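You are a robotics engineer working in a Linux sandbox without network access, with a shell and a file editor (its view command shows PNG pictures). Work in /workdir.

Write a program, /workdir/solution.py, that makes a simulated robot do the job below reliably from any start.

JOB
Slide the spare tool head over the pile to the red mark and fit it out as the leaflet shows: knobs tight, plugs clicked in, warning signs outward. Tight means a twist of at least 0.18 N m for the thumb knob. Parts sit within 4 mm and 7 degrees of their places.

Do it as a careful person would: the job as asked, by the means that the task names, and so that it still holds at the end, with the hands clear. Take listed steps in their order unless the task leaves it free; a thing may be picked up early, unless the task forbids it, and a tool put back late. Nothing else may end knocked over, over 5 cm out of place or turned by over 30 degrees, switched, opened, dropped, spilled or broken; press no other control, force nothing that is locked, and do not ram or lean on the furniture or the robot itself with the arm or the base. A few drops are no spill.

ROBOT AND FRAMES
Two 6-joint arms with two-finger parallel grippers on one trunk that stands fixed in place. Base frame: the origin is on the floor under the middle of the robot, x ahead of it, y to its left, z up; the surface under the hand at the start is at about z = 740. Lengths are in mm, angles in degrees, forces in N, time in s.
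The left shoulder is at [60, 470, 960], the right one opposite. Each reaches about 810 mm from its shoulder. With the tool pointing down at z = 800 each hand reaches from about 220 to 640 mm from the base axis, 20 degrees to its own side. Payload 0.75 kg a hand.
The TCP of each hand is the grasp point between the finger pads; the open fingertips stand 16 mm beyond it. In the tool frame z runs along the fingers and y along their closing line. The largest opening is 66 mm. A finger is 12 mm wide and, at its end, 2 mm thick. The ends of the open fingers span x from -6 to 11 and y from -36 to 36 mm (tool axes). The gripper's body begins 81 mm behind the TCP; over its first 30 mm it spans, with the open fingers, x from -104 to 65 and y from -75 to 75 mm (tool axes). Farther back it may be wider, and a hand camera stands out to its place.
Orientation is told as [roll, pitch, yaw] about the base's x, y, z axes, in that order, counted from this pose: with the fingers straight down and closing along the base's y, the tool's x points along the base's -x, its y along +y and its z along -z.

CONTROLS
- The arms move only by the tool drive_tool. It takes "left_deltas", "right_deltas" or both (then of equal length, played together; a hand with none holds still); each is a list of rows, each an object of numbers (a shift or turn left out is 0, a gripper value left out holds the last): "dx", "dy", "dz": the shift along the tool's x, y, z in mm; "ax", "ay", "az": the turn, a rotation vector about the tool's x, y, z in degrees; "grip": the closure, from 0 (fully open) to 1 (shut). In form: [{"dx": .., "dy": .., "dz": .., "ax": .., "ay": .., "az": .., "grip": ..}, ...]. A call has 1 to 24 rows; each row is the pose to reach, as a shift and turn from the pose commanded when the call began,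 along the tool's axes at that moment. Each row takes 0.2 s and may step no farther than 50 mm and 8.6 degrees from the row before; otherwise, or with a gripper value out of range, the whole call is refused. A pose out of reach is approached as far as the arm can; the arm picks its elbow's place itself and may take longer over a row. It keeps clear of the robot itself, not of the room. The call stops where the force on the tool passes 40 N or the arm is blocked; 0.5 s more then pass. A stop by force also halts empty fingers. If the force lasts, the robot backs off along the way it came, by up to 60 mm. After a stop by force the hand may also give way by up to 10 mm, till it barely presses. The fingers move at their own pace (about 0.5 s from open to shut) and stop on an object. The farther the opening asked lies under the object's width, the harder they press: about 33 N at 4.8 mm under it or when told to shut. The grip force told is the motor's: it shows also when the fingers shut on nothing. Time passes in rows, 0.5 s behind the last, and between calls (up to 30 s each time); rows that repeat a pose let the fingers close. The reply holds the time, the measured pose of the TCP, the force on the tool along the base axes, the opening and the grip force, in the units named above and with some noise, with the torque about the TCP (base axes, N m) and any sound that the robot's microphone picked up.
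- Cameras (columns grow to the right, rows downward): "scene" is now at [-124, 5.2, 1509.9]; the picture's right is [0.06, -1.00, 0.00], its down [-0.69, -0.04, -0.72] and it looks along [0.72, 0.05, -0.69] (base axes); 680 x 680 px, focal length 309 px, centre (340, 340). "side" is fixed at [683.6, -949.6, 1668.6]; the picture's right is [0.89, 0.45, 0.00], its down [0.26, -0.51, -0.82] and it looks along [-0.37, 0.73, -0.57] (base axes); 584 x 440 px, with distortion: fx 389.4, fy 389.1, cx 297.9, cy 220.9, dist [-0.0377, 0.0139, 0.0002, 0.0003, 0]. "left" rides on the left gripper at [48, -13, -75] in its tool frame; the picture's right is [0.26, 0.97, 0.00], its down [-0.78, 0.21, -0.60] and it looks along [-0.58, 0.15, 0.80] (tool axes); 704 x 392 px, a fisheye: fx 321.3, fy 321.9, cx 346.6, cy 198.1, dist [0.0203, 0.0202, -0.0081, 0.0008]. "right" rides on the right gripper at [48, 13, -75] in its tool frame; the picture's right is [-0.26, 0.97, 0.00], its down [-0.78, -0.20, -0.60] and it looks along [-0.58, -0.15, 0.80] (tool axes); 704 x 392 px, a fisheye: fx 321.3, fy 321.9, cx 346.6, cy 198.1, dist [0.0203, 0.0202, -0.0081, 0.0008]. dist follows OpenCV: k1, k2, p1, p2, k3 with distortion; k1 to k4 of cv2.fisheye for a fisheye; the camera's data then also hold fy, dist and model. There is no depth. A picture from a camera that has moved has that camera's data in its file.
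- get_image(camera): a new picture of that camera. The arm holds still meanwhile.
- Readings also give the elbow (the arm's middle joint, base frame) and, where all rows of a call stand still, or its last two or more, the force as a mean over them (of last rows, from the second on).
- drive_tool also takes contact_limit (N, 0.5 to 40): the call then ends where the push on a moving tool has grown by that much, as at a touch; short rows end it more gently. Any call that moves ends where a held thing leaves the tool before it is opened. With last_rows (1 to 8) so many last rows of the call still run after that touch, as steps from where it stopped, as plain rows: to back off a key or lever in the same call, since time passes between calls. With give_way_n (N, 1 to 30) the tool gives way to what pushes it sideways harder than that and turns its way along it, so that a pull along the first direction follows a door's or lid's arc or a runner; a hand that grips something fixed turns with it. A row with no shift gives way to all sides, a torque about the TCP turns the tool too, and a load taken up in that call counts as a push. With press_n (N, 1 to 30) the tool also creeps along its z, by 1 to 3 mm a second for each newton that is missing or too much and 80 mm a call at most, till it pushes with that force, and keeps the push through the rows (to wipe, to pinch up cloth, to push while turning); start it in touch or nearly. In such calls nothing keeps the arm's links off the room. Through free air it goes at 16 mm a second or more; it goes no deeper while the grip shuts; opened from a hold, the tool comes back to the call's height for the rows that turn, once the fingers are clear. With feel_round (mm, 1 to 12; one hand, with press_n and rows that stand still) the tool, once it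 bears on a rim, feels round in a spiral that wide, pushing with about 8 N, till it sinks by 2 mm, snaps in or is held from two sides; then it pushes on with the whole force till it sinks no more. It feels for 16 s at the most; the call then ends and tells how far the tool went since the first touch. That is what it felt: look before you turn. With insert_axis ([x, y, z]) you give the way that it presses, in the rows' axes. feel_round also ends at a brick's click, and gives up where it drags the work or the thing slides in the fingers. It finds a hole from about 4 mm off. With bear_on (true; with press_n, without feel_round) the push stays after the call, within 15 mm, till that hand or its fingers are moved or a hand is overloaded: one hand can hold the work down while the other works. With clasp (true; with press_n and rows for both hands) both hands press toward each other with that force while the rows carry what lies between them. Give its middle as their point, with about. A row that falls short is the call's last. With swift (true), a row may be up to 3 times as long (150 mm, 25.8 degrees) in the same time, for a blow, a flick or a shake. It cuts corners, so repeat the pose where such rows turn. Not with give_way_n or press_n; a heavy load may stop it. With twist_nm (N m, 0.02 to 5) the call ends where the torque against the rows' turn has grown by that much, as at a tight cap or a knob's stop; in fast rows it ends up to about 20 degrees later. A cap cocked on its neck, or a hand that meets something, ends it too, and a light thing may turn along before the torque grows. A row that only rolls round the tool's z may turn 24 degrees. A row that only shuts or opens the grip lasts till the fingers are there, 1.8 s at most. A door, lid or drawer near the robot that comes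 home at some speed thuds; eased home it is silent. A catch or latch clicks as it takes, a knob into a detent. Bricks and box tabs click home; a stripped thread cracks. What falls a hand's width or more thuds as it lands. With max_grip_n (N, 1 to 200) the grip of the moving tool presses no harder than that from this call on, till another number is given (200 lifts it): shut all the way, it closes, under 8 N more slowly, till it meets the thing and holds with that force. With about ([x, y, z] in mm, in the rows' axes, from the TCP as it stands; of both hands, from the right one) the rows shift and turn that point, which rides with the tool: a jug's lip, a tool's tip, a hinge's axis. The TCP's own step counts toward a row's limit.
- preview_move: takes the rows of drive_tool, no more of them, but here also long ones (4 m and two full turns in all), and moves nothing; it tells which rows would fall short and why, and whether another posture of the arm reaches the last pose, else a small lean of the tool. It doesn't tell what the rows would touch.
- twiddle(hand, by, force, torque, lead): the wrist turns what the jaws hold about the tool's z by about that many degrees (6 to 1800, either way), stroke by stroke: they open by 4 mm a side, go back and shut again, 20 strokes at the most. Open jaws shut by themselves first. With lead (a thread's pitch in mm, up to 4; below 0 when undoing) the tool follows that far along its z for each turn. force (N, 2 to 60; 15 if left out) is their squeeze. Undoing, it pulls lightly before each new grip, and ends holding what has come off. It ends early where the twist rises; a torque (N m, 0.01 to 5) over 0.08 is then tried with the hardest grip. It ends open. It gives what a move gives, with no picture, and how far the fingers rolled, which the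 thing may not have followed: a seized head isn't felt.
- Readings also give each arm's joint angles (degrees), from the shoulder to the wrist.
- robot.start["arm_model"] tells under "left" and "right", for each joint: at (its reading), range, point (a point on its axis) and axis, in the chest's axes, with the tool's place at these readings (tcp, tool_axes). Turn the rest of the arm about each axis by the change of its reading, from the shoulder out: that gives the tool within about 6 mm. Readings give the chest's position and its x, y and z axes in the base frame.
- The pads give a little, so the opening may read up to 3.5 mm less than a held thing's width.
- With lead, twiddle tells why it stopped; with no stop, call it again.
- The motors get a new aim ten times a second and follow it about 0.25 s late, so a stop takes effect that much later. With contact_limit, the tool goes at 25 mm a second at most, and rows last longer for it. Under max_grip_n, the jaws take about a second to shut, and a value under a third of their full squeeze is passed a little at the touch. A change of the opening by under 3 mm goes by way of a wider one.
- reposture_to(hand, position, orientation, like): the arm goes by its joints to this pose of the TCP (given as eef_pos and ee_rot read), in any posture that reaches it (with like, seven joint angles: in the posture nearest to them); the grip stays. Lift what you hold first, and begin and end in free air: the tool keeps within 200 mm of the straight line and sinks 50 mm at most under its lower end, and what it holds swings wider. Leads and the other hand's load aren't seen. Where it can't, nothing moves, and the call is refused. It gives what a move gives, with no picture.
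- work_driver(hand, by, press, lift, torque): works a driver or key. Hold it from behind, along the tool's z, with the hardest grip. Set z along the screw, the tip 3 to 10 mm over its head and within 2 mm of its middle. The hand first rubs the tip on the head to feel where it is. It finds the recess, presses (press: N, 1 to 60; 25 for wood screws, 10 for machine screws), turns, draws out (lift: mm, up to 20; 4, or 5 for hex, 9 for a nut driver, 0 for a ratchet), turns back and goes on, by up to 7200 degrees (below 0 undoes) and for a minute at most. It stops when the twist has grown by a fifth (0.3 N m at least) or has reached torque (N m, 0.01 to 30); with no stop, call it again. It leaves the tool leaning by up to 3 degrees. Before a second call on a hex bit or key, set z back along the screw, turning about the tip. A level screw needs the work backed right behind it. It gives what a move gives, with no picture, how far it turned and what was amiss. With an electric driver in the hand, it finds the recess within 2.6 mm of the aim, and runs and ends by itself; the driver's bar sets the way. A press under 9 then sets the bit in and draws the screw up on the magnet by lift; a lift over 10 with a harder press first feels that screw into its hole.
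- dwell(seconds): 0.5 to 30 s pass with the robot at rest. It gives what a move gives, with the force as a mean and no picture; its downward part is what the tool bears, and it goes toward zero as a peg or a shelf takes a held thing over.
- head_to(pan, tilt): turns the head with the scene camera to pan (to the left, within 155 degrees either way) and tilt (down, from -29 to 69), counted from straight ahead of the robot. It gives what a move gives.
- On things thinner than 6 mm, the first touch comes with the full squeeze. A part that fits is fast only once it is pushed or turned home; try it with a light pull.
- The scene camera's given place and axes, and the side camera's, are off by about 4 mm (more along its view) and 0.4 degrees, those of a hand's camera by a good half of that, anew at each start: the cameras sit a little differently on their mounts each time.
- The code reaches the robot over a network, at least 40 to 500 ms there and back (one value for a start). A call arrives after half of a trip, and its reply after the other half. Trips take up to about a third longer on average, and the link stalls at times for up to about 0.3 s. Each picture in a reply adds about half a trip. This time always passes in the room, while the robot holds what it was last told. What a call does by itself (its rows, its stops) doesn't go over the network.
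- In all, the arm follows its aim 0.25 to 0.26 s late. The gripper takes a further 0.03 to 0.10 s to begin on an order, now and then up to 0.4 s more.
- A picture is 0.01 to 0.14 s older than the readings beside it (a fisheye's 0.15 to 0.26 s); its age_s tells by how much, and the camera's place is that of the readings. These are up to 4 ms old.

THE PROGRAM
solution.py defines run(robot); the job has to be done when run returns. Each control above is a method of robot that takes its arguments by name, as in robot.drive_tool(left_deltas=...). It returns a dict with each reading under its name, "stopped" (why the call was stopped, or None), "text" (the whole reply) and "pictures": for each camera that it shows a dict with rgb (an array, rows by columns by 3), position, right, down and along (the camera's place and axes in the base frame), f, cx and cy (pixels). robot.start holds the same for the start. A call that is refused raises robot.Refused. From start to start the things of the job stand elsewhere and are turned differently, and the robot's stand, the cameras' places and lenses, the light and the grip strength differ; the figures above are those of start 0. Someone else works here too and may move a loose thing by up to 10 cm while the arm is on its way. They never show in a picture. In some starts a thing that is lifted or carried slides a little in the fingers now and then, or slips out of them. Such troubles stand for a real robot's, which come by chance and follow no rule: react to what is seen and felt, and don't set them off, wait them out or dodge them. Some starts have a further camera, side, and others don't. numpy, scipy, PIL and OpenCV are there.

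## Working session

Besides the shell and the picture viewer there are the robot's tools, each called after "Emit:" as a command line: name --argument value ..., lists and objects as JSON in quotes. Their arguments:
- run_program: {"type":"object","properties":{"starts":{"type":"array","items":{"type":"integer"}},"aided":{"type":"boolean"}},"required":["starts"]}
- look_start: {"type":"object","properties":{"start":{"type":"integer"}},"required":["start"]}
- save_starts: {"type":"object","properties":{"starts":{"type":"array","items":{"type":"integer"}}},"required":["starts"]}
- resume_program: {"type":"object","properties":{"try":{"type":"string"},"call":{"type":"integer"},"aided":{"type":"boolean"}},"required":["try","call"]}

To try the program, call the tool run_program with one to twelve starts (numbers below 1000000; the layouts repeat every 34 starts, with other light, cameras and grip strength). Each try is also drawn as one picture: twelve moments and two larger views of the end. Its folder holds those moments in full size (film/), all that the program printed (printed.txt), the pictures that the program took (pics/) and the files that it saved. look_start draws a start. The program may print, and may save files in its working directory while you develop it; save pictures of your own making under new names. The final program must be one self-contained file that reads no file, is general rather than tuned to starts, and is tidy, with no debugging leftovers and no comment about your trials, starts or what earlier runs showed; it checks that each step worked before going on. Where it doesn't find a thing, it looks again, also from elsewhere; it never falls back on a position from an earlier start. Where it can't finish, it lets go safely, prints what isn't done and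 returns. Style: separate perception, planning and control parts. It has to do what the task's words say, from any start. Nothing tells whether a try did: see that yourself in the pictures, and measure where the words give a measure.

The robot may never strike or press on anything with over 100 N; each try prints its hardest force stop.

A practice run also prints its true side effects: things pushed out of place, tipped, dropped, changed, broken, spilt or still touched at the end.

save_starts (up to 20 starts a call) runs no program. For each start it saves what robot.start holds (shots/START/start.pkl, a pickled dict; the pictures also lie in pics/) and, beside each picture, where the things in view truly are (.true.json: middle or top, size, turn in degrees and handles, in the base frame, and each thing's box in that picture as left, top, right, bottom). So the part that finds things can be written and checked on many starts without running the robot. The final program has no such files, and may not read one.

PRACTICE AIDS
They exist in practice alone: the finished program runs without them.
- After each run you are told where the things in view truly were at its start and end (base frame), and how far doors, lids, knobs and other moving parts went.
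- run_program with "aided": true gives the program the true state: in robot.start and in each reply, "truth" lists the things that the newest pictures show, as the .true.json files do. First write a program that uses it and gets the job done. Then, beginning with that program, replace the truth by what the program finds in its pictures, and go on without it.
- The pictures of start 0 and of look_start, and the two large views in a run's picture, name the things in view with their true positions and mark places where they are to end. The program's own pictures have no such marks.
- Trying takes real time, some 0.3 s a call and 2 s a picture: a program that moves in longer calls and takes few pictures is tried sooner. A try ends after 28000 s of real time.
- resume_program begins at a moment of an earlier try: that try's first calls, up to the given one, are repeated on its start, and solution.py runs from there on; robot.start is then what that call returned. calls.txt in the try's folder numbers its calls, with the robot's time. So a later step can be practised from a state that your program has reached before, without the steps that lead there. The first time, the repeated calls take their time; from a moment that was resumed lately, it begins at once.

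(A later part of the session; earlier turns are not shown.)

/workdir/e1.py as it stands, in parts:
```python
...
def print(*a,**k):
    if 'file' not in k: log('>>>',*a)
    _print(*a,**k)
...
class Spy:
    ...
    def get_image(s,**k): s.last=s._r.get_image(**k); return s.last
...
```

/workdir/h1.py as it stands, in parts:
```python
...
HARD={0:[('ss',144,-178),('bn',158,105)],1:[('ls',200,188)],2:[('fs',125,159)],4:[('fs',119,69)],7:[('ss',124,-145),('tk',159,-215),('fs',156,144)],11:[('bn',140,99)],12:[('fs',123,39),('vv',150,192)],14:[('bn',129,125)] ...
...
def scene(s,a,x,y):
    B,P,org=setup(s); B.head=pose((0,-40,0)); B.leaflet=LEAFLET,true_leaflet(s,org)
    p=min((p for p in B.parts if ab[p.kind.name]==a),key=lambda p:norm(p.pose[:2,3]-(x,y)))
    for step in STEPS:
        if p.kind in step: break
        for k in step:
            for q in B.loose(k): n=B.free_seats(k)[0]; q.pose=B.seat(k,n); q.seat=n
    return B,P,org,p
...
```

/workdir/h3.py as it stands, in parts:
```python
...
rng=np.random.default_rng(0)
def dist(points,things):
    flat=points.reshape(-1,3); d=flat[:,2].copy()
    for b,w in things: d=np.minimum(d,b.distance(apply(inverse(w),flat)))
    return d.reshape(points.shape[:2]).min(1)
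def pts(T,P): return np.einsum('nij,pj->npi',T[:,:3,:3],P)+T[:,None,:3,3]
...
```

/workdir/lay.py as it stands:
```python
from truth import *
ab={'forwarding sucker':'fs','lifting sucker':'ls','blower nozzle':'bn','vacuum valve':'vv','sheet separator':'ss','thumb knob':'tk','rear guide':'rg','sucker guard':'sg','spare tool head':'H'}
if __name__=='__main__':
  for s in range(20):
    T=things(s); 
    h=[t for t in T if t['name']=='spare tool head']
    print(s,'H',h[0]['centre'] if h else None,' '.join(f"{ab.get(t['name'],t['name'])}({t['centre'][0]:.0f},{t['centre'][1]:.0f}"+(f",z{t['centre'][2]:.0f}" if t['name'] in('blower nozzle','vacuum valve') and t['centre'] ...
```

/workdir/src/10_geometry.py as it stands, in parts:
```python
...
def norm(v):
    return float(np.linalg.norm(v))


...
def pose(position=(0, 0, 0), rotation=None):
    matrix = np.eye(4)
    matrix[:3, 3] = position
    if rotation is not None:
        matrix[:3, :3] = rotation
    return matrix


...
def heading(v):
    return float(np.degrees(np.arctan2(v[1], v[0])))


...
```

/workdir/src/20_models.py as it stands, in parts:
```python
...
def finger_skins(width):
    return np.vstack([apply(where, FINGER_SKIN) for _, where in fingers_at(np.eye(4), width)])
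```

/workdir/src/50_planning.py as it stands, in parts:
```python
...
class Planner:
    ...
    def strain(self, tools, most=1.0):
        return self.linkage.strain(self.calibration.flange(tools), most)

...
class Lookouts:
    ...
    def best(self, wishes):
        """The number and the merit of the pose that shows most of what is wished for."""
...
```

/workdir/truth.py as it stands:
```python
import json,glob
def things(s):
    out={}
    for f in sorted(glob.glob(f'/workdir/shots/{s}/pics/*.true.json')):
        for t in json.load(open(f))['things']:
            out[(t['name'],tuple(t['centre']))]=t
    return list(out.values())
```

View /workdir/v/b.png

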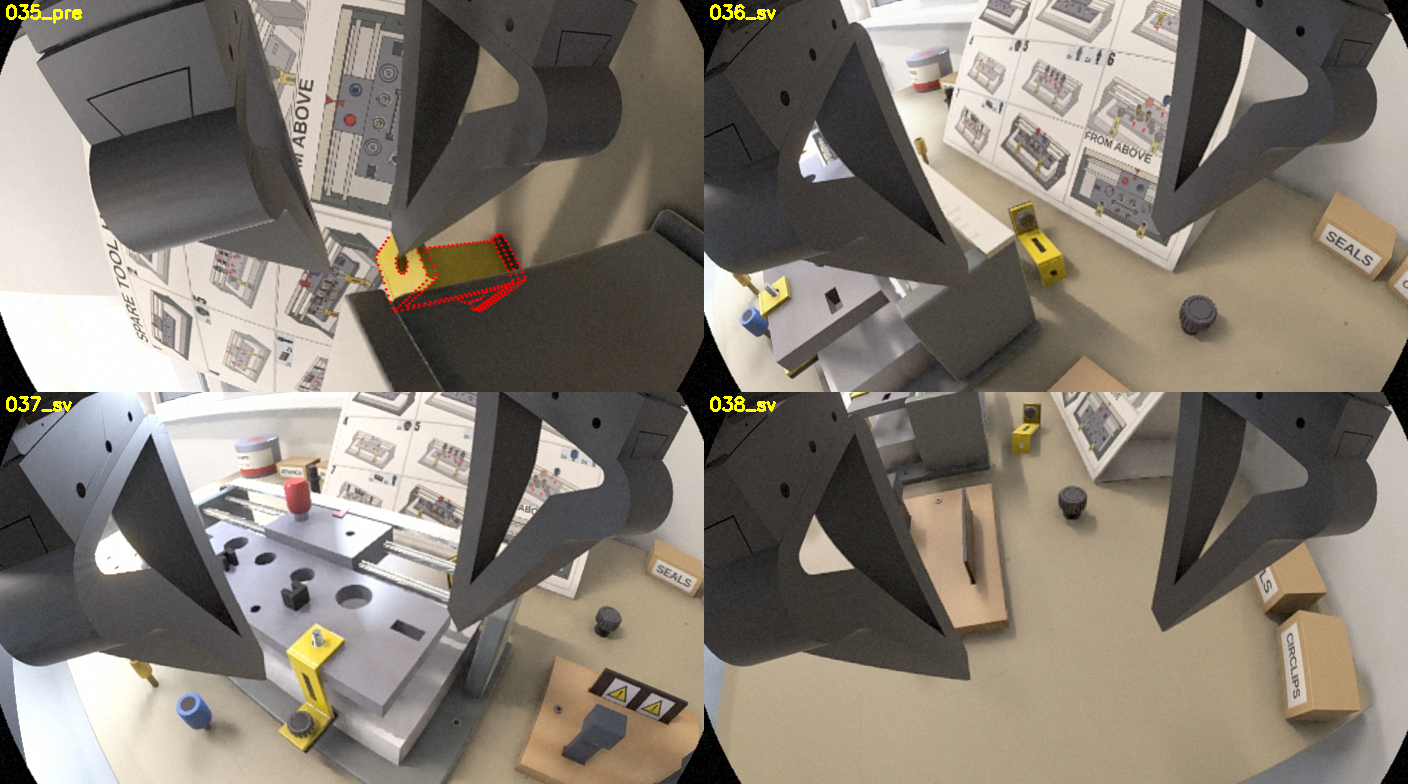

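```bash
cd /workdir && cat p1.py | head -40; python h1.py; cat h3.py; cat src/10_geometry.py | grep -n "def \|class "
```

```text
from dev import *
from truth import things
from tw import truth_parts
from lay import ab
def setup(s):
    T=things(s); h=[t for t in T if t['name']=='spare tool head'][0]; org=np.array([h['centre'][0]+1,h['centre'][1]-1,740.])
    B=Bench(pose(-org)); B.parts=truth_parts(T,org,globals()); P=[]
    for side,y in(('left',470),('right',-470)):
        C=Calibration(Linkage((60,y,960)),pose((48,0,-75))); C.start_from(B.base); P.append(Planner(side,C,B))
    return B,P,org
def d(st): return f"{angle_between(st.tool[:3,2],-UP):.0f}/{heading(-st.tool[:2,0]):.0f}"
if __name__=='__main__':
  for s in map(int,sys.argv[1:]):
    B,P,org=setup(s); B.head=pose((0,-40,0)); t0=time.time(); out=[]
    for k in KINDS:
        while B.loose(k) and B.free_seats(k):
            r=plan_step(P,k)
            if not r: p=B.loose(k)[0]; n=B.free_seats(k)[0]; out.append(f"{ab[k.name]}{n}:FAIL{p.pose[:2,3].round()}")
            else:
                p,n,ts=r; out.append(f"{ab[k.name]}{n}:"+'+'.join(f"{t.side[0]}{t.cost:.0f}({d(t.take)}>{d(t.put)})" if t.cost>4 else t.side[0] for t in ts))
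            p.pose=B.seat(k,n); p.seat=n
    print(s,org[:2],f'{time.time()-t0:.0f}s',' '.join(out),flush=True)
0 ss [490. 120.] [ 143.91 -177.87    0.  ] yaw -111 D [774, 721] az [-41, 36] leaflet [216. -66.] 2
0 bn [490. 120.] [158. 105.   0.] yaw -117 D [637, 910] az [-23, 50] leaflet [216. -66.] 2
1 ls [540. -30.] [200. 188.   0.] yaw -55 D [748, 926] az [-25, 43] leaflet [ 195. -100.] -3
2 fs [490.  20.] [125. 159.   0.] yaw 90 D [627, 854] az [-28, 49] leaflet [204. -51.] -11
4 fs [540. -30.] [119.  69.   0.] yaw 164 D [738, 786] az [-36, 40] leaflet [191. -54.] -3
7 ss [540.  20.] [ 123.74 -145.03    0.  ] yaw 163 D [863, 707] az [-44, 29] leaflet [222. -93.] -3
7 tk [540.  20.] [ 159. -215.    0.] yaw 106 D [922, 696] az [-46, 23] leaflet [222. -93.] -3
7 fs [540.  20.] [156. 144.   0.] yaw 90 D [706, 898] az [-26, 45] leaflet [222. -93.] -3
11 bn [590.  70.] [140.  99.   0.] yaw -102 D [735, 926] az [-24, 44] leaflet [219. -41.] -3
12 fs [590.  70.] [123.  39.   0.] yaw 135 D [746, 873] az [-29, 42] leaflet [207. -58.] 4
12 vv [590.  70.] [150. 192.   0.] yaw 75 D [711, 999] az [-17, 47] leaflet [207. -58.] 4
14 bn [490. 120.] [129. 125.   0.] yaw 137 D [603, 908] az [-22, 52] leaflet [ 195. -100.] -3
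16 ss [490. -30.] [  13.47 -234.09    0.  ] yaw 156 D [872, 500] az [-58, 23] leaflet [ 150. -157.] 1
17 ss [490.  20.] [ 158.64 -309.65    0.  ] yaw -67 D [945, 614] az [-52, 19] leaflet [ 223. -151.] -4
19 ss [490. -80.] [ 121.74 -195.74    0.  ] yaw 123 D [945, 589] az [-54, 18] leaflet [ 195. -100.] -3
"any grasp at all? random tool poses"
from h1 import *
rng=np.random.default_rng(0)
def dist(points,things):
    flat=points.reshape(-1,3); d=flat[:,2].copy()
    for b,w in things: d=np.minimum(d,b.distance(apply(inverse(w),flat)))
    return d.reshape(points.shape[:2]).min(1)
def pts(T,P): return np.einsum('nij,pj->npi',T[:,:3,:3],P)+T[:,None,:3,3]
def brute(s,a,x,y,N=400000):
    B,P,org,p=scene(s,a,x,y); pl=min(P,key=lambda q:norm(q.calibration.shoulder-p.middle)); k=p.kind
    th=[(FRAME,np.eye(4)),(HEAD,B.head),B.leaflet]
    sk=apply(p.pose,k.body.skin(2.0)); top=sk[sk[:,2]>sk[:,2].max()-25]
    az=heading(p.middle-pl.calibration.shoulder)+rng.uniform(-75,75,N); le=rng.uniform(15,100,N); ro=rng.uniform(-180,180,N)
    R=Rotation.from_euler('ZY',np.c_[az,-le],degrees=True).as_matrix()@DOWNWARD@Rotation.from_euler('Z',ro[:,None],degrees=True).as_matrix()
    c=top[rng.integers(len(top),size=N)]+rng.normal(0,5,(N,3))
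    T=np.tile(np.eye(4),(N,1,1)); T[:,:3,:3]=R; T[:,:3,3]=c-R@vec(2.5,0,12)
    T=T[pl.strain(T)<np.inf]; n0=len(T)
    palm=PALM_SKINS[pl.side]
    for sub_ in (palm[::40],palm[::9],palm):
        T=T[np.concatenate([dist(pts(t,sub_),th) for t in np.array_split(T,1+len(T)*len(sub_)//500000)])>1.5] if len(T) else T
    out=[]
    for t in T[:6000]:
        L=apply(inverse(t),sk); m=(L[:,2]<15.2)&(L[:,2]>-30)&(L[:,0]<7.7+(15-L[:,2])*.2)&(L[:,0]>-2-(15-L[:,2])*.37)
        if m.sum()<3: continue
        lo,hi=L[m,1].min(),L[m,1].max(); t=t@pose((0,(lo+hi)/2,0)); w=hi-lo
        if w>58: continue
        eng=min(15.2-L[m][L[m,1]<lo+1.5][:,2].min(),15.2-L[m][L[m,1]>hi-1.5][:,2].min())
        a_,b_=L[m][L[m,1]<lo+1.5].mean(0),L[m][L[m,1]>hi-1.5].mean(0); off=angle_between(b_-a_,vec(0,1,0))
        f=dist(pts(t[None],finger_skins(w+5)),th)[0]; pm=dist(pts(t[None],palm),th)[0]
        if f>0 and pm>1 and pl.strain(t)<np.inf: out.append((min(f,pm-1),eng,w,off,t))
    print(s,a,'D',round(norm((p.middle-pl.calibration.shoulder)[:2])),'yaw',round(heading(p.pose[:3,0])),'reach',n0,'palm ok',len(T),'fingers ok',len(out))
    for r,eng,w,off,t in sorted([o for o in out if o[1]>2.5 and o[3]<35],key=lambda o:-min(o[0],5)-min(o[1],6)/2+o[3]/10)[:6]:
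        l=inverse(p.pose)@t
        print(f'   room {r:.1f} eng {eng:.0f} w {w:.0f} off {off:.0f} lean {angle_between(t[:3,2],-UP):.0f} az {heading(t[:3,2]):.0f} | in part: y{l[:3,1].round(2)} z{l[:3,2].round(2)} x{l[:3,0].round(1)} tip{apply(l,(2.5,0,12)).round()}')
if __name__=='__main__':
  for s in map(int,sys.argv[1:]): brute(s,*HARD[s][0])
9:def vec(*values):
13:def unit(v):
17:def norm(v):
21:def wrap(angle, period=360.0):
25:def turn(rotvec):
30:def turn_vector(matrix):
34:def rot_y(angle):
38:def rot_z(angle):
42:def pose(position=(0, 0, 0), rotation=None):
50:def inverse(matrix):
54:def apply(matrix, points):
58:def shifted(matrix, offset):
62:def nudged(matrix, twist, pivot):
68:def twist_between(start, end):
73:def blend(start, end, share):
77:def heading(v):
81:def angle_between(a, b):
85:def aligning(a, b):
93:class Body:
96:    def __init__(self, step):
106:    def _add_edge(self, points, tangents, faces=0.0):
111:    def _include(self, corners):
116:    def lines(self, corners, closed=False):
125:    def rectangle(self, xs, ys, z):
128:    def circle(self, x, y, z, radius, slopes=np.zeros((2, 2))):
137:    def hull(self, corners):
144:    def box(self, xs, ys, zs, edges=True):
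152:    def lathe(self, profile, x=0.0, y=0.0):
168:    def strip(self, section, half):
176:    def outline(self, eye):
195:    def entries(self, eye, rays, grow=0.0):
217:    def hides(self, eye, points, grow):
220:    def skin(self, spacing):
236:    def distance(self, points):
```

View /workdir/start0/pics/000_side.png

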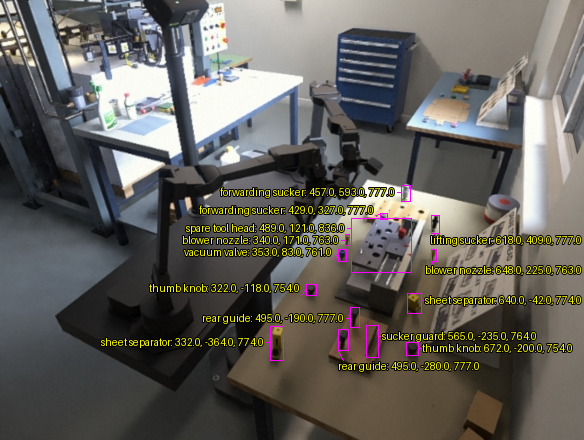

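```bash
cd /workdir && cat > z1.py <<'E'
"lowest fingertip height along the lane"
from h3 import *
def low(pl,th,x,y,w=4,N=6000,margin=3):
    az=heading(vec(x,y,0)-pl.calibration.shoulder)
    th=[(b,wh) for b,wh in th]
    palm=PALM_SKINS[pl.side][::3]; F=finger_skins(w)[::2]
    mu=np.array([az,45,0,110.]); sd=np.array([35,22,70,25.]); best=None
    for it in range(4):
        n=N if it==0 else N//4
        q=mu+sd*rng.normal(size=(n,4))
        R=Rotation.from_euler('ZY',np.c_[q[:,0],-q[:,1]],degrees=True).as_matrix()@DOWNWARD@Rotation.from_euler('Z',q[:,2:3],degrees=True).as_matrix()
        T=np.tile(np.eye(4),(n,1,1)); T[:,:3,:3]=R; T[:,:3,3]=np.c_[np.full(n,x),np.full(n,y),q[:,3]]-R@vec(2.5,0,12)
        ok=(pl.strain(T)<np.inf)&(q[:,3]<(best[3] if best is not None else 200)+6); T,q=T[ok],q[ok]
        for S,m in ((F[::8],margin),(palm[::8],margin+2),(F,margin),(palm,margin+2)):
            if len(T): ok=dist(pts(T,S),th)>m; T,q=T[ok],q[ok]
        if len(q):
            b=q[q[:,3].argmin()]
            if best is None or b[3]<best[3]: best=b
        if best is None: continue
        mu=best-(0,0,0,5); sd=np.array([12,8,25,14.])*0.7**it
    return best
if __name__=='__main__':
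  for s in map(int,sys.argv[1:]):
    a,x,y=HARD[s][0]; B,P,org,p=scene(s,a,x,y); pl=min(P,key=lambda q:norm(q.calibration.shoulder-p.middle)); sg=np.sign(y)
    B.head=np.eye(4)@pose((0,-40*(sg>0),0)); th=[(FRAME,np.eye(4)),(HEAD,B.head),(RACKS,np.eye(4)),B.leaflet]
    print(s,a,x,y,pl.side)
    for yy in np.arange(y-sg*30,sg*260,sg*30):
        print(' ',yy,' | '.join(f'{xx}: '+('   -' if b is None else f'z{b[3]:4.0f} az{b[0]:4.0f} l{b[1]:3.0f} r{b[2]:4.0f}') for xx in (112,125,140,160) for b in [low(pl,th,xx,yy)]),flush=True)
E
(python z1.py 4 11 0 > /tmp/z1a.txt &) ; python z1.py 12 7 19 > /tmp/z1b.txt; sleep 20; cat /tmp/z1a.txt /tmp/z1b.txt
```

```text
Still running in the background as job /tmp/bash_jobs.1000/3e59b68098e0 (pid 14616).
```

```bash
cd /workdir && cat /tmp/z1a.txt /tmp/z1b.txt; sed -n '93,252p' src/10_geometry.py
```

```text
4 fs 119 69 left
  39 112: z 113 az -44 l 47 r  -4 | 125: z 108 az -48 l 53 r -31 | 140: z 107 az -36 l 58 r  -6 | 160: z 141 az -27 l 70 r -25
  69 112: z 111 az -54 l 43 r -24 | 125: z 103 az -46 l 45 r -23 | 140: z  99 az -47 l 51 r -16 | 160: z 104 az -40 l 60 r -27
  99 112: z 110 az -62 l 41 r -36 | 125: z  98 az -54 l 42 r -37 | 140: z  92 az -31 l 42 r -17 | 160: z  86 az -45 l 53 r -41
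  129 112: z 109 az -28 l 30 r  -2 | 125: z  94 az -57 l 37 r -42 | 140: z  85 az -47 l 39 r -25 | 160: z  73 az -51 l 50 r -73
  159 112: z 108 az -42 l 26 r -17 | 125: z  39 az -70 l 55 r-102 | 140: z  28 az -60 l 64 r -48 | 160: z  30 az -54 l 60 r  34
  189 112: z   6 az -59 l 28 r  48 | 125: z   7 az -63 l 40 r -38 | 140: z   8 az -58 l 45 r -39 | 160: z   8 az -40 l 42 r  43
  219 112: z   6 az -47 l 20 r  52 | 125: z   6 az -55 l 28 r -41 | 140: z   7 az -49 l 34 r -61 | 160: z   6 az -46 l 37 r  69
  249 112: z   6 az -65 l 21 r  15 | 125: z   5 az -51 l 27 r   2 | 140: z   7 az -48 l 29 r 174 | 160: z   6 az -15 l 32 r -59
11 bn 140 99 left
  69 112: z 112 az -19 l 36 r -90 | 125: z 103 az -28 l 40 r -19 | 140: z  96 az -26 l 45 r -15 | 160: z  99 az -32 l 56 r -20
  99 112: z 110 az -30 l 34 r  -8 | 125: z  99 az -42 l 39 r -29 | 140: z  92 az -18 l 41 r -16 | 160: z  89 az -34 l 50 r -27
  129 112: z 110 az -24 l 30 r  -6 | 125: z  98 az -50 l 39 r -37 | 140: z  88 az -11 l 38 r  -9 | 160: z  78 az -42 l 50 r -50
  159 112: z 108 az -45 l 29 r -18 | 125: z  90 az -55 l 38 r -48 | 140: z  52 az -55 l 57 r-108 | 160: z  55 az -45 l 54 r-100
  189 112: z   7 az -55 l 38 r 180 | 125: z   9 az -54 l 45 r -27 | 140: z  17 az -49 l 47 r -56 | 160: z  26 az -38 l 49 r -59
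  219 112: z   6 az -51 l 30 r -26 | 125: z   6 az -45 l 34 r  -2 | 140: z   6 az -38 l 35 r  68 | 160: z   7 az -28 l 42 r -53
12 fs 123 39 left
  9 112: z 114 az -40 l 48 r  -3 | 125: z 109 az -28 l 52 r  -9 | 140: z 110 az -39 l 62 r  -5 | 160: z 155 az -30 l 68 r -20
  39 112: z 112 az -37 l 42 r  -6 | 125: z 106 az -40 l 48 r -23 | 140: z 102 az -30 l 51 r -10 | 160: z 111 az -28 l 62 r -16
  69 112: z 111 az -28 l 37 r  -2 | 125: z 102 az -36 l 41 r -30 | 140: z  97 az -25 l 47 r -14 | 160: z  99 az -30 l 55 r -20
  99 112: z 110 az -21 l 33 r  -2 | 125: z 100 az -42 l 39 r -30 | 140: z  92 az -19 l 41 r -17 | 160: z  89 az -33 l 49 r -27
  129 112: z 109 az -39 l 31 r  -7 | 125: z  98 az -48 l 37 r -36 | 140: z  87 az -17 l 37 r -11 | 160: z  81 az -40 l 49 r -42
  159 112: z 109 az -17 l 26 r   2 | 125: z  75 az -64 l 52 r -94 | 140: z  62 az -55 l 57 r-107 | 160: z  60 az -40 l 47 r -85
  189 112: z   7 az -57 l 41 r -29 | 125: z  11 az -51 l 39 r -84 | 140: z   8 az -40 l 40 r-146 | 160: z  18 az -35 l 46 r  49
  219 112: z   6 az -49 l 30 r -19 | 125: z   6 az -44 l 35 r -11 | 140: z   6 az -40 l 39 r  -1 | 160: z   8 az -26 l 41 r  45
  249 112: z   6 az -18 l 21 r -23 | 125: z   6 az -45 l 30 r  57 | 140: z   6 az -22 l 29 r  47 | 160: z   6 az -19 l 38 r   4
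7 ss 124 -145 right
  -115 112: z 109 az  64 l 37 r  29 | 125: z  94 az  61 l 40 r  44 | 140: z  85 az  56 l 44 r  29 | 160: z  80 az  35 l 44 r  27
  -145 112: z 108 az  33 l 25 r  95 | 125: z  90 az  56 l 33 r  45 | 140: z  78 az  52 l 36 r  28 | 160: z  67 az  32 l 39 r  34
  -175 112: z 107 az  51 l 24 r  25 | 125: z  85 az  65 l 32 r  60 | 140: z  74 az  47 l 30 r  24 | 160: z  63 az  64 l 58 r -12
  -205 112: z 105 az  86 l 46 r  76 | 125: z   9 az  71 l 52 r  23 | 140: z   7 az  61 l 43 r -63 | 160: z   8 az  52 l 43 r 144
  -235 112: z   5 az  69 l 26 r -16 | 125: z   5 az  65 l 32 r   1 | 140: z   6 az  58 l 36 r  -4 | 160: z   7 az  42 l 38 r  68
class Body:
    """A rigid thing: convex solids that hide and block, and the edges it shows."""

    def __init__(self, step):
        self.step = step            # spacing of the edge samples
        self.hulls = []             # (plane normals, plane offsets)
        self.drums = []             # upright cylinders: x, y, radius, z0, z1
        self.flanks = []            # cone flanks: x, y, r0, z0, r1, z1
        self.hull_corners = []
        self.points, self.tangents = np.zeros((0, 3)), np.zeros((0, 3))
        self.faces = np.zeros((0, 2, 3))    # the normals beside an edge that shows only in outline
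        self.corners = np.zeros((0, 3))

    def _add_edge(self, points, tangents, faces=0.0):
        self.points = np.vstack([self.points, points])
        self.tangents = np.vstack([self.tangents, tangents])
        self.faces = np.vstack([self.faces, faces + np.zeros((len(points), 2, 3))])

    def _include(self, corners):
        self.corners = np.vstack([self.corners, corners])
        self.half = np.ptp(self.corners, axis=0) / 2
        self.middle, self.radius = self.corners.min(0) + self.half, norm(self.half)

    def lines(self, corners, closed=False):
        corners = np.array(corners, float)
        ends = np.roll(corners, -1, 0) if closed else corners[1:]
        for a, b in zip(corners, ends):
            count = max(1, round(norm(b - a) / self.step))
            share = (np.arange(count)[:, None] + 0.5) / count
            self._add_edge(a + share * (b - a), np.tile(unit(b - a), (count, 1)))
        return self

    def rectangle(self, xs, ys, z):
        return self.lines([(xs[i], ys[j], z) for i, j in ((0, 0), (1, 0), (1, 1), (0, 1))], True)

    def circle(self, x, y, z, radius, slopes=np.zeros((2, 2))):
        """A level circle. With the (outward, upward) normals beside it, it shows only in outline."""
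        count = max(14, round(2 * np.pi * radius / min(self.step, 3.0)))
        a = np.arange(count) * 2 * np.pi / count
        out = np.c_[np.cos(a), np.sin(a), 0 * a]
        self._add_edge((x, y, z) + radius * out, np.cross(UP, out),
                       out[:, None] * slopes[:, :1] + UP * slopes[:, 1:])
        return self

    def hull(self, corners):
        planes = np.unique(ConvexHull(corners).equations.round(6), axis=0)
        self.hulls.append((planes[:, :3], -planes[:, 3]))
        self.hull_corners.append(corners)
        self._include(corners)
        return self

    def box(self, xs, ys, zs, edges=True):
        self.hull(np.array(list(itertools.product(xs, ys, zs)), float))
        if edges:
            self.rectangle(xs, ys, zs[0]).rectangle(xs, ys, zs[1])
            for x, y in itertools.product(xs, ys):
                self.lines([(x, y, zs[0]), (x, y, zs[1])])
        return self

    def lathe(self, profile, x=0.0, y=0.0):
        """A turned solid, from points (radius, z, colour from there on) that run upward."""
        points = vec((0, profile[0][1]), *[point[:2] for point in profile], (0, profile[-1][1]))
        slopes = unit(np.diff(points, axis=0)[:, ::-1] * (1, -1))
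        for i, (radius, z, colour) in enumerate(profile):
            same = colour == profile[max(i - 1, 0)][2]
            self.circle(x, y, z, radius, slopes[i:i + 2] * same)
            self._include([(x + u * radius, y + v * radius, z) for u in (1, -1) for v in (1, -1)])
        for (r0, z0, _), (r1, z1, _) in zip(profile, profile[1:]):
            if z1 > z0 + 0.7:
                self.flanks.append((x, y, r0, z0, r1, z1))
                slices = 1 + int(min(abs(r1 - r0) / 1.6, (z1 - z0) / 1.4))
                zs, rs = np.linspace(z0, z1, slices + 1), np.linspace(r0, r1, slices + 1)
                self.drums += [(x, y, min(rs[i:i + 2]), *zs[i:i + 2]) for i in range(slices)]
        return self

    def strip(self, section, half):
        """The edges of a section of (x, z) points, drawn out by half to either side."""
        for side in (half, -half):
            self.lines([(x, side, z) for x, z in section], True)
        for x, z in section:
            self.lines([(x, -half, z), (x, half, z)])
        return self

    def outline(self, eye):
        """Edge samples and their tangents, with the flanks' outlines as seen from eye."""
        shown = np.einsum("pfi,pi->pf", self.faces, eye - self.points).prod(1) <= 0
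        points, tangents = [self.points[shown]], [self.tangents[shown]]
        for x, y, r0, z0, r1, z1 in self.flanks:
            count = round((z1 - z0) / self.step)
            away = vec(eye[0] - x, eye[1] - y)
            cosine = (r0 + (r1 - r0) * (eye[2] - z0) / (z1 - z0)) / (norm(away) + 1e-9)
            if count == 0 or abs(cosine) > 0.95:
                continue
            share = (np.arange(count)[:, None] + 0.5) / count
            for sign in (1, -1):
                a = np.arctan2(away[1], away[0]) + sign * np.arccos(cosine)
                low, high = (vec(x + r * np.cos(a), y + r * np.sin(a), z)
                             for r, z in ((r0, z0), (r1, z1)))
                points.append(low + share * (high - low))
                tangents.append(np.tile(unit(high - low), (count, 1)))
        return np.vstack(points), np.vstack(tangents)

    def entries(self, eye, rays, grow=0.0):
        """For each solid, the multiple of each ray at which it enters (inf: it misses)."""
        found = []
        with np.errstate(divide="ignore", invalid="ignore"):
            for normals, offsets in self.hulls:
                rate = rays @ normals.T + 1e-12
                reach = (offsets + grow - normals @ eye) / rate
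                near = np.where(rate < 0, reach, 0).max(1).clip(0)
                far = np.where(rate > 0, reach, np.inf).min(1)
                found.append(np.where(near < far, near, np.inf)[None])
            if self.drums:
                x, y, radius, z0, z1 = np.array(self.drums).T[:, :, None]
                dx, dy = eye[0] - x, eye[1] - y
                a = rays[:, 0] ** 2 + rays[:, 1] ** 2 + 1e-12
                b = dx * rays[:, 0] + dy * rays[:, 1]
                root = np.sqrt(b * b - a * (dx * dx + dy * dy - (radius + grow) ** 2))
                low, high = (z0 - grow - eye[2]) / rays[:, 2], (z1 + grow - eye[2]) / rays[:, 2]
                near = np.maximum((-b - root) / a, np.minimum(low, high)).clip(0)
                far = np.minimum((-b + root) / a, np.maximum(low, high))
                found.append(np.where(near < far, near, np.inf))
        return np.vstack(found)

    def hides(self, eye, points, grow):
        return self.entries(eye, points - eye, grow).min(0) < 1.0

    def skin(self, spacing):
        """Points spread over the outer surface, with the solids' edges among them."""
        found = []
        for corners in self.hull_corners:
            for a, b, c in corners[ConvexHull(corners).simplices]:
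                count = int(2 * max(norm(b - a), norm(c - a), norm(c - b)) / spacing) + 1
                i, j = np.triu_indices(count + 1)
                found.append(a + np.outer(i, b - a) / count + np.outer(count - j, c - a) / count)
        for x, y, radius, z0, z1 in self.drums:
            a, z = np.meshgrid(np.linspace(0, 2 * np.pi, 24), np.linspace(z0, z1, 12))
            found.append(np.c_[x + radius * np.cos(a.ravel()), y + radius * np.sin(a.ravel()), z.ravel()])
        points = np.vstack(found)
        points = points[self.distance(points) > -0.01]
        points = points[np.argsort(-np.linalg.norm(points - points.mean(0), axis=1))]
        return points[np.unique(np.floor(points / spacing), axis=0, return_index=True)[1]]

    def distance(self, points):
        """Distance from each point to the nearest solid (negative inside)."""
        least = np.full(len(points), np.inf)
        for normals, offsets in self.hulls:
            over = points @ normals.T - offsets
            if len(offsets) == 6:
                gap = np.linalg.norm(over.clip(0), axis=1) + over.max(1).clip(None, 0)
            else:
                gap = over.max(1)
            least = np.minimum(least, gap)
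        for x, y, radius, z0, z1 in self.drums:
            out = np.hypot(points[:, 0] - x, points[:, 1] - y) - radius
            off = np.maximum(z0 - points[:, 2], points[:, 2] - z1)
            gap = np.hypot(out.clip(0), off.clip(0)) + np.maximum(out, off).clip(None, 0)
            least = np.minimum(least, gap)
        return least
```

```bash
cd /workdir && pkill -f z1.py; cat /tmp/z1a.txt | tail -12 | head -8 >/dev/null
cat > solution.py <<'E'
import cv2,numpy as np
def run(robot):
    s=robot.start; ims=[]
    def shot(t):
        im=np.ascontiguousarray(robot.get_image(camera='right')['pictures']['right']['rgb'][::-1,::-1,::-1][60:392,170:530]); cv2.putText(im,t,(5,18),0,.6,(0,0,255),2); ims.append(im)
    shot('0')
    for w in (34,30,27,24,21,18,0):
        r=robot.drive_tool(right_deltas=[{'grip':1-w/66}]*2,max_grip_n=4)
        print(w,r['right_width'],r['right_finger_force'],r['right_eef_pos']); shot(str(w))
    cv2.imwrite('steps.png',np.vstack([np.hstack(ims[:4]),np.hstack(ims[4:])]))
E
```

```text
(no output)
```

Emit:
resume_program --try "033_start19" --call 105 --aided true

```text
start 19: the program ran to its end; ended at 228 s after 15 calls; force stops 0; side effects: head sep0 is still touched; picture: runs/035_start19/film.png
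truly, at the start (base frame, mm): lifting sucker middle [335.0, -117.0, 777.0], turned 171.0 degrees; forwarding sucker middle [501.0, 128.0, 777.0], turned -165.0 degrees; sheet separator middle [621.0, -290.0, 774.0], turned 33.0 degrees; rear guide middle [495.0, -390.0, 777.0], turned -90.0 degrees; lifting sucker middle [291.0, 129.0, 777.0], turned -151.0 degrees; forwarding sucker middle [667.0, 134.0, 777.0], turned 47.0 degrees; sheet separator middle [368.0, -393.0, 774.0], turned -172.0 degrees; rear guide middle [495.0, -480.0, 777.0], turned -90.0 degrees; sucker guard middle [565.0, -435.0, 764.0], turned -90.0 degrees; blower nozzle middle [591.0, 368.0, 763.0], turned 117.0 degrees; thumb knob middle [354.0, -267.0, 754.0], turned 179.0 degrees; blower nozzle middle [281.0, 322.0, 763.0], turned 96.0 degrees; thumb knob middle [457.0, -606.0, 754.0], turned 148.0 degrees; vacuum valve middle [290.0, 230.0, 761.0], turned 141.0 degrees; spare tool head middle [489.0, -79.0, 836.0], slid to 0.0 (shut 0.0, open 40.0)
truly, at the end (base frame, mm): lifting sucker middle [335.0, -117.0, 777.0], turned 171.0 degrees; forwarding sucker middle [501.0, 128.0, 777.0], turned -165.0 degrees; sheet separator middle [621.0, -287.0, 774.0], turned 39.0 degrees; rear guide middle [495.0, -390.0, 777.0], turned -90.0 degrees; lifting sucker middle [291.0, 129.0, 777.0], turned -151.0 degrees; forwarding sucker middle [667.0, 134.0, 777.0], turned 47.0 degrees; sheet separator middle [415.0, -205.0, 809.0], turned -90.0 degrees; rear guide middle [495.0, -480.0, 777.0], turned -90.0 degrees; sucker guard middle [565.0, -435.0, 764.0], turned -90.0 degrees; blower nozzle middle [591.0, 368.0, 763.0], turned 117.0 degrees; thumb knob middle [354.0, -267.0, 754.0],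 turned 179.0 degrees; blower nozzle middle [281.0, 322.0, 763.0], turned 96.0 degrees; thumb knob middle [457.0, -606.0, 754.0], turned 148.0 degrees; vacuum valve middle [290.0, 230.0, 761.0], turned 141.0 degrees; leaflet middle [772.0, -216.0, 873.0], turned -87.0 degrees; spare tool head middle [489.0, -119.0, 836.0], slid to 39.9 (shut 0.0, open 40.0)
truly, parts that move: spare tool head slides from 0 (shut) to 40 (open) mm: 0 at the start, 0 to 39.9 on the way, 39.9 at the end
34 34.5 0.0 [621.2, -294.1, 822.3]
30 30.4 0.0 [621.4, -294.1, 822.2]
27 26.9 1.3 [621.5, -294.1, 822.1]
24 26.7 2.9 [621.5, -294.1, 822.0]
21 26.7 2.7 [621.6, -294.1, 822.0]
18 26.7 3.2 [621.7, -294.1, 821.9]
0 26.7 2.9 [621.9, -293.9, 821.8]
```

View /workdir/runs/035_start19/steps.png

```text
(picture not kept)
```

```bash
cd /workdir && cat > solution.py <<'E'
import cv2,numpy as np
from scipy.spatial.transform import Rotation
def run(robot):
    s=robot.start; ims=[]
    def shot(t):
        im=np.ascontiguousarray(robot.get_image(camera='right')['pictures']['right']['rgb'][::-1,::-1,::-1][60:392,170:530]); cv2.putText(im,t,(5,18),0,.6,(0,0,255),2); ims.append(im)
    R=Rotation.from_euler('xyz',s['right_ee_rot'],degrees=True).as_matrix()@np.diag([-1.,1,-1]); up=R[2]
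    def go(dz,f,n=2):
        r=robot.drive_tool(right_deltas=[dict(zip(('dx','dy','dz','grip'),map(float,(*(up*dz*(i+1)/n),1)))) for i in range(n)],max_grip_n=f)
        print(dz,f,r['right_width'],r['right_finger_force'],r['right_eef_pos'],r['time_s'],r['stopped']); shot(f'{dz} {f}')
    go(0,5); go(10,5,3); go(8,5); go(0,8); go(0,12); go(0,18); go(0,200); go(20,200)
    cv2.imwrite('steps.png',np.vstack([np.hstack(ims[:4]),np.hstack(ims[4:])]))
E
```

```text
(no output)
```

Emit:
resume_program --try "033_start19" --call 105 --aided true

```text
start 19: the program ran to its end; ended at 232 s after 16 calls; force stops 0; side effects: head sep0 is still touched; picture: runs/036_start19/film.png
truly, at the start (base frame, mm): lifting sucker middle [335.0, -117.0, 777.0], turned 171.0 degrees; forwarding sucker middle [501.0, 128.0, 777.0], turned -165.0 degrees; sheet separator middle [621.0, -290.0, 774.0], turned 33.0 degrees; rear guide middle [495.0, -390.0, 777.0], turned -90.0 degrees; lifting sucker middle [291.0, 129.0, 777.0], turned -151.0 degrees; forwarding sucker middle [667.0, 134.0, 777.0], turned 47.0 degrees; sheet separator middle [368.0, -393.0, 774.0], turned -172.0 degrees; rear guide middle [495.0, -480.0, 777.0], turned -90.0 degrees; sucker guard middle [565.0, -435.0, 764.0], turned -90.0 degrees; blower nozzle middle [591.0, 368.0, 763.0], turned 117.0 degrees; thumb knob middle [354.0, -267.0, 754.0], turned 179.0 degrees; blower nozzle middle [281.0, 322.0, 763.0], turned 96.0 degrees; thumb knob middle [457.0, -606.0, 754.0], turned 148.0 degrees; vacuum valve middle [290.0, 230.0, 761.0], turned 141.0 degrees; spare tool head middle [489.0, -79.0, 836.0], slid to 0.0 (shut 0.0, open 40.0)
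truly, at the end (base frame, mm): lifting sucker middle [335.0, -117.0, 777.0], turned 171.0 degrees; forwarding sucker middle [501.0, 128.0, 777.0], turned -165.0 degrees; sheet separator middle [619.0, -283.0, 785.0], turned 46.0 degrees; rear guide middle [495.0, -390.0, 777.0], turned -90.0 degrees; lifting sucker middle [291.0, 129.0, 777.0], turned -151.0 degrees; forwarding sucker middle [667.0, 134.0, 777.0], turned 47.0 degrees; sheet separator middle [415.0, -205.0, 809.0], turned -90.0 degrees; rear guide middle [495.0, -480.0, 777.0], turned -90.0 degrees; sucker guard middle [565.0, -435.0, 764.0], turned -90.0 degrees; blower nozzle middle [591.0, 368.0, 763.0], turned 117.0 degrees; thumb knob middle [354.0, -267.0, 754.0], turned 179.0 degrees; blower nozzle middle [281.0, 322.0, 763.0], turned 96.0 degrees; thumb knob middle [457.0, -606.0, 754.0], turned 148.0 degrees; vacuum valve middle [290.0, 230.0, 761.0], turned 141.0 degrees; leaflet middle [772.0, -216.0, 873.0], turned -87.0 degrees; spare tool head middle [489.0, -119.0, 836.0], slid to 39.9 (shut 0.0, open 40.0)
truly, parts that move: spare tool head slides from 0 (shut) to 40 (open) mm: 0 at the start, 0 to 39.9 on the way, 39.9 at the end
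0 5 25.8 6.3 [621.4, -294.1, 822.4] 217.6 None
10 5 25.5 5.0 [618.8, -294.0, 823.4] 219.6 None
8 5 24.8 3.6 [617.7, -294.4, 824.8] 221.4 None
0 8 24.5 5.8 [617.7, -294.6, 825.5] 223.2 None
0 12 24.0 11.6 [618.2, -294.1, 828.0] 225.2 None
0 18 23.8 15.6 [619.0, -295.2, 828.4] 227.2 None
0 200 23.5 32.5 [619.5, -295.2, 828.4] 229.0 None
20 200 23.5 31.6 [616.3, -294.8, 834.4] 230.9 None
```

View /workdir/runs/036_start19/steps.png

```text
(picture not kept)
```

```bash
cd /workdir && cat src/46_search.py src/44_parts_seen.py; grep -n "^def \|^class \|    def " src/40_camera.py; sed -n '/^def hidden/,/^def /p' src/40_camera.py; cat ed.py
```

```text
# =============================================================================
# Perception: finding the fixture, the leaflet and the parts
# =============================================================================

def red_spots(view):
    """The middles of the largest red patches, as pixels."""
    red, green, blue = np.moveaxis(view.tone, -1, 0)
    mask = (red - np.maximum(green, blue) > 0.5) & (green - blue < 0.25)
    _, _, sizes, middles = cv2.connectedComponentsWithStats(mask.astype(np.uint8))
    areas = sizes[1:, cv2.CC_STAT_AREA]
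    return [middles[1 + i] for i in np.argsort(-areas)[:3] if areas[i] > 80]


def find_fixture(view, calibration, joints, yaw):
    """Start a calibration by the head's red handle, with the fixture turned by about yaw."""
    for pixel in red_spots(view):
        calibration.start_from(np.eye(4))
        view.pose = calibration.camera(joints)
        handle = view.on_level(pixel, TABLE_TOP + HANDLE[2])
        calibration.start_from(pose(HANDLE) @ inverse(pose(handle, rot_z(yaw))))
        view.pose = calibration.camera(joints)
        fit = fit_camera(view, Bench(calibration.base).fixture(), [], calibration.doubt(joints))
        if fit and fit.count > 200:
            calibration.learn(joints, view.pose, fit.covariance)
            return True
    return False


def best(options):
    """Of some (score, pose), the one with the highest score."""
    return max(options, key=lambda option: option[0])


def closeness(points, point, spread):
    """1 for points right over or under a point, falling to 0 farther away."""
    return np.exp(-0.5 * (np.linalg.norm((points - point)[..., :2], axis=-1) / spread) ** 2)


class Survey:
    """Several views of the table, searched together for parts that are not known yet."""

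    SPACING, LIKELY, SURE = 4.0, 0.27, 0.45
    TO_TINT = np.float32([[1 / 3, 1 / 3, 1 / 3], [1, -1, 0], [0.5, 0.5, -1]])

    def __init__(self, bench, near=None):
        """near: a point about which the search is to be closest."""
        self.bench, self.things, self.views = bench, bench.things(), []     # things: what may hide a part
        self.ground = bench.ground(self.SPACING)
        self.odds = 1.0 if near is None else 1 + 5 * closeness(self.ground, near, 120)

    def add(self, view):
        view.depth = depth_image(view, self.things + view.fingers())
        table = self.ground[::5, ::5].reshape(-1, 3)
        pixels, weights = self._see(view, table[(table[:, 2] == 0) & (table[:, 0] < 150)])
        if (weights > 0).sum() > 10:
            view.table_tone = np.median(sample(view.tone, pixels[weights > 0]), 0)
            view.thrift()
            self.views.append(view)

    @staticmethod
    def _see(view, points):
        """The points' pixels, and how well the view shows each: from 0 to 1."""
        pixels, distance = view.project(points), np.linalg.norm(points - view.eye, axis=-1)
        free = view.shows(pixels, 6) & (sample(view.depth, pixels)[..., 0] > distance - 3)
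        return pixels, free * ((560 - distance) / 250).clip(0, 1)

    def spots(self, kind, height):
        """Points at a height over the ground at which the views agree on a patch of the kind's colour."""
        points, total, weight = self.ground + height * UP, 0.0, 0.3
        for view in self.views:
            pixels, weights = self._see(view, points)
            tint = (view.tone - view.table_tone) @ self.TO_TINT.T
            likeness = np.exp(-0.5 * (((tint - kind.tint[0]) / kind.tint[1]) ** 2).sum(2)).astype(np.float32)
            patch = cv2.GaussianBlur(likeness, (0, 0), 2.5) - 0.8 * cv2.blur(likeness, (61, 61))
            total, weight = total + weights * sample(patch, pixels)[..., 0], weight + weights
        score = cv2.GaussianBlur(total / weight, (0, 0), 1.0) * self.odds
        peaks = (score == cv2.dilate(score, np.ones((9, 9)))) & (score > 0.05)
        return points[peaks][np.argsort(-score[peaks])]

    def match(self, thing, reach, step, blur, most=5):
        """Shift a body over the table to where its edges agree best with the views: (score, pose)."""
        body, where = thing
        steps = np.arange(-reach, reach + 0.1, step)
        shifts = np.stack(np.meshgrid(steps, steps), -1).reshape(-1, 2)
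        outline = apply(where, body.corners[::max(1, len(body.corners) // 12)])
        total, weight = np.zeros(len(shifts)), 60.0
        for view in sorted(self.views, key=lambda view: -self._see(view, outline)[1].sum())[:most]:
            points, tangents = visible_edges(view, [thing])
            weights = self._see(view, points)[1] if len(points) else np.zeros(0)
            if weights.any():
                points, tangents, weights = (array[weights > 0] for array in (points, tangents, weights))
                pixels, normals = edge_normals(view, points, tangents)
                flow = np.stack([view.project(points + axis) - pixels for axis in np.eye(3)[:2]])
                total += edge_agreement(view, pixels + np.tensordot(shifts, flow, 1), normals, blur) @ weights
                weight += weights.sum()
        return total.max() / weight, shifted(where, (*shifts[total.argmax()], 0))

    def standing(self, kind, spot):
        """The best pose of a part that stands with its bulk near a spot: (score, pose)."""
        def turned(where, yaw):
            where = nudged(where, vec(0, 0, 0, 0, 0, yaw), apply(where, kind.bulk))
            skin = apply(where, kind.skin)
            foot = skin[skin[:, 2] < skin[:, 2].min() + 0.2].mean(0, keepdims=True)
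            return kind.body, shifted(where, (self.bench.grounded(foot) - foot)[0])

        where = pose(spot - kind.bulk)
        if kind.round:
            return self.match((kind.body, self.match((kind.body, where), 10, 2, 1.5)[1]), 2, 0.5, 0.8)
        _, where = best(self.match(turned(where, yaw), 14, 2, 2.0, 3) for yaw in range(0, 360, 15))
        _, where = best(self.match(turned(where, yaw), 3, 1, 1.2) for yaw in (-10, -5, 0, 5, 10))
        return best(self.match(turned(where, yaw), 1.5, 0.5, 0.8) for yaw in (-2, 0, 2))

    def lying(self, kind, rest, spot):
        """The best pose of a part that has fallen, maybe across an edge, with its bulk near a spot: (score, pose)."""
        def resting(where, yaw):
            flat = pose(rotation=rot_z(heading(where[:3, :3] @ rest[0, :3]) + yaw)) @ rest
            flat = shifted(flat, apply(where, kind.bulk) - apply(flat, kind.bulk))
            return kind.body, self.bench.settled(kind, flat, 45)

        where = shifted(rest, spot - apply(rest, kind.bulk))
        _, where = best(self.match(resting(where, yaw), 16, 2, 2.0, 3) for yaw in range(0, 360, 15))
        score, where = best(self.match(resting(where, yaw), 6, 1, 1.2) for yaw in (-10, -5, 0, 5, 10))
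        for size in (2, 2, 1) if score > self.LIKELY / 2 else ():
            for twist in np.diag([0, 0, 1, 2, 2, 2])[2:]:
                score, where = best(self.match((kind.body, nudged(where, k * twist, apply(where, kind.bulk))),
                                               1.5 * size, 0.5 * size, 0.4 + 0.4 * size) for k in (0, -size, size))
        return score, where

    def leaflet(self):
        """The leaflet's pose, behind the fixture, or None."""
        _, where = best(self.match((LEAFLET, pose((x, y, 0), rot_z(yaw))), 20, 4, 2.5, 4)
                        for x in (140, 180, 220) for y in (-140, -100, -60, -20) for yaw in range(-16, 17, 4))
        for reach, step, blur, yaws in ((8, 2, 2.0, (-3, -1.5, 0, 1.5, 3)), (2, 1, 1.0, (-1, -0.5, 0, 0.5, 1))):
            score, where = best(self.match((LEAFLET, where @ pose(rotation=rot_z(yaw))), reach, step, blur, 8)
                                for yaw in yaws)
        return where if score > 0.15 else None

    def find(self, kind, count, known, lying=False, least=LIKELY):
        """The poses of up to count parts of a kind that do not coincide with known things."""
        def vacant(point, things):
            return all(body.distance(apply(inverse(where), [point]))[0] > 3 for body, where in things)

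        def chosen(bar):
            things = []
            for score, where in sorted(options, key=lambda option: -option[0]):
                if score > bar and vacant(apply(where, kind.bulk), things + others):
                    things.append((kind.body, where))
            return [where for _, where in things[:count]]

        others = [thing for thing in known if thing[0] is not RACKS]
        options = [self.match((kind.body, slot @ pose(rotation=rot_z(yaw))), 3, 0.5, 0.8)
                   for slot in kind.slots for yaw in (0, 180) if not lying]
        for rest in kind.rests[1:] if lying else kind.rests[:1]:
            spots = (spot for spot in self.spots(kind, apply(rest, kind.bulk)[2]) if vacant(spot, known))
            for spot in itertools.islice(spots, 30 if kind.round and not lying else 12 if lying else 6):
                if len(chosen(self.SURE)) < count:
                    options.append(self.lying(kind, rest, spot) if lying else self.standing(kind, spot))
        return chosen(least)


# =============================================================================
# Perception: the pose of a part that is roughly known
# =============================================================================

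def fit_thing(view, thing, screens, freedom, pivot, trials=()):
    """Fit a body's pose to the view, starting also from the likeliest of some trial twists.

    Returns the pose and its fit.
    """
    body, where = thing
    starts = [where]
    points, tangents = visible_edges(view, [thing], screens)
    if len(trials) and len(points) >= 8:
        motions = np.array([nudged(np.eye(4), twist, pivot) for twist in trials])
        turns = np.swapaxes(motions[:, :3, :3], 1, 2)
        pixels, normals = edge_normals(view, points @ turns + motions[:, None, :3, 3], tangents @ turns)
        scores = edge_agreement(view, pixels, normals, 1.2).mean(1)
        while len(starts) < 4:
            best = scores.argmax()
            starts.append(motions[best] @ where)
            scores[np.linalg.norm(pixels - pixels[best], axis=2).mean(1) < 4] = -1
    found = []
    for start in starts:
        for reaches in ((4, 3, 2), (2, 1.5, 1.5)):
            fit = fit_edges(view, *visible_edges(view, [(body, start)], screens), pivot, freedom, reaches)
            start = fit.motion @ start
        found.append((start, fit))
    merits = [fit.support * min(1.0, fit.count / 60) + 0.06 * (k == 0) for k, (_, fit) in enumerate(found)]
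    return found[int(np.argmax(merits))]


def twist_grid(*axes):
    """All sums of steps along some twists, each given as (twist of one step, steps either way)."""
    ranges = [[k * np.asarray(twist, float) for k in range(-count, count + 1)] for twist, count in axes]
    return np.array([sum(steps) for steps in itertools.product(*ranges)])


def fit_standing(view, part, screens, doubt=3.0):
    """The pose of a part that rests on something, within doubt mm of where it is believed."""
    x, y, _, _, _, yaw = np.eye(6)
    rise, tilt = (0.4, 0.5) if part.upright else (1.0, 2.0)
    freedom = np.diag([doubt, doubt, rise, tilt, tilt, 3.0 if part.shows_yaw else 0.01])
    axes = [(x * doubt / 3, 5), (y * doubt / 3, 5)] + [(4 * yaw, 1)] * part.shows_yaw
    return fit_thing(view, part.thing, screens + view.fingers(), freedom, part.middle, twist_grid(*axes))


def fit_held(view, kind, hold, screens):
    """The pose in the tool's frame of a part between the fingers, which may have slid or swung."""
    tool = view.tool
    axes = np.kron(np.eye(2), tool[:3, :3])
    freedom = axes @ np.diag([2, 0.5, 2, 2, 5, 2])
    for slide, swing in ((3, 3), (7, 9)):
        trials = twist_grid((1.2 * axes[:, 0], slide), (1.5 * axes[:, 2], slide), (3 * axes[:, 4], swing))
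        where, fit = fit_thing(view, (kind.body, tool @ hold), screens + view.fingers(), freedom,
                               apply(tool, PINCH), trials)
        if fit.support > 0.5:
            break
    return inverse(tool) @ where, fit


def fit_seated(view, part, screens):
    """The pose of a part in or over its seat."""
    _, _, z, _, _, yaw = np.eye(6)
    freedom = np.diag([0.6, 0.6, 4, 2, 2, 0.01 if part.kind.round else 3.0])
    axes = [(1.5 * z, 8)] + [(4 * yaw, 2)] * (not part.kind.round)
    pivot = apply(part.pose, part.kind.tip)
    return fit_thing(view, part.thing, screens + view.fingers(), freedom, pivot, twist_grid(*axes))
6:class View:
9:    def __init__(self, picture, width=0.0):
24:    def light(self):
29:    def thrift(self):
34:    def eye(self):
38:    def tool(self):
41:    def fingers(self):
44:    def _bend(self, angle):
48:    def project(self, points):
55:    def rays(self, pixels):
64:    def on_level(self, pixels, z):
68:    def shows(self, pixels, border=4):
72:    def grain(self, blur):
84:def sample(image, pixels):
94:def hidden(eye, points, things, grow):
103:def depth_image(view, things, coarseness=3):
116:def visible_edges(view, things, screens=(), grow=1.0):
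131:def edge_normals(view, points, tangents):
137:def edge_agreement(view, pixels, normals, blur=0):
144:def nearest_edges(view, pixels, normals, reach):
164:def edge_centres(view, pixels, normals):
174:class Fit:
177:    def __init__(self, motion, support, count, covariance):
183:def fit_edges(view, points, tangents, pivot, freedom, reaches=(6, 4, 3, 2, 1.5, 1.5)):
215:def best_swing(view, points, tangents, spans, step, blur):
def hidden(eye, points, things, grow):
    """Which points lie behind any of the things, a list of (body, pose)."""
    mask = np.zeros(len(points), bool)
    for body, where in things:
        back = inverse(where)
        mask |= body.hides(apply(back, eye), apply(back, points), grow)
    return mask


def depth_image(view, things, coarseness=3):
def sub(f,a,b,n=1):
    import glob
    f=glob.glob('/workdir/src/'+f+'*')[0] if '.' not in f else f
    s=open(f).read(); assert s.count(a)>=1,(f,a); assert n==0 or s.count(a)==n,(f,a,s.count(a)); open(f,'w').write(s.replace(a,b))
def between(f,a,b,new):
    "replace from the start of a up to (not including) b"
    import glob
    f=glob.glob('/workdir/src/'+f+'*')[0] if '.' not in f else f
    s=open(f).read(); i=s.index(a); j=s.index(b,i+1) if b else len(s); open(f,'w').write(s[:i]+new+s[j:])
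```

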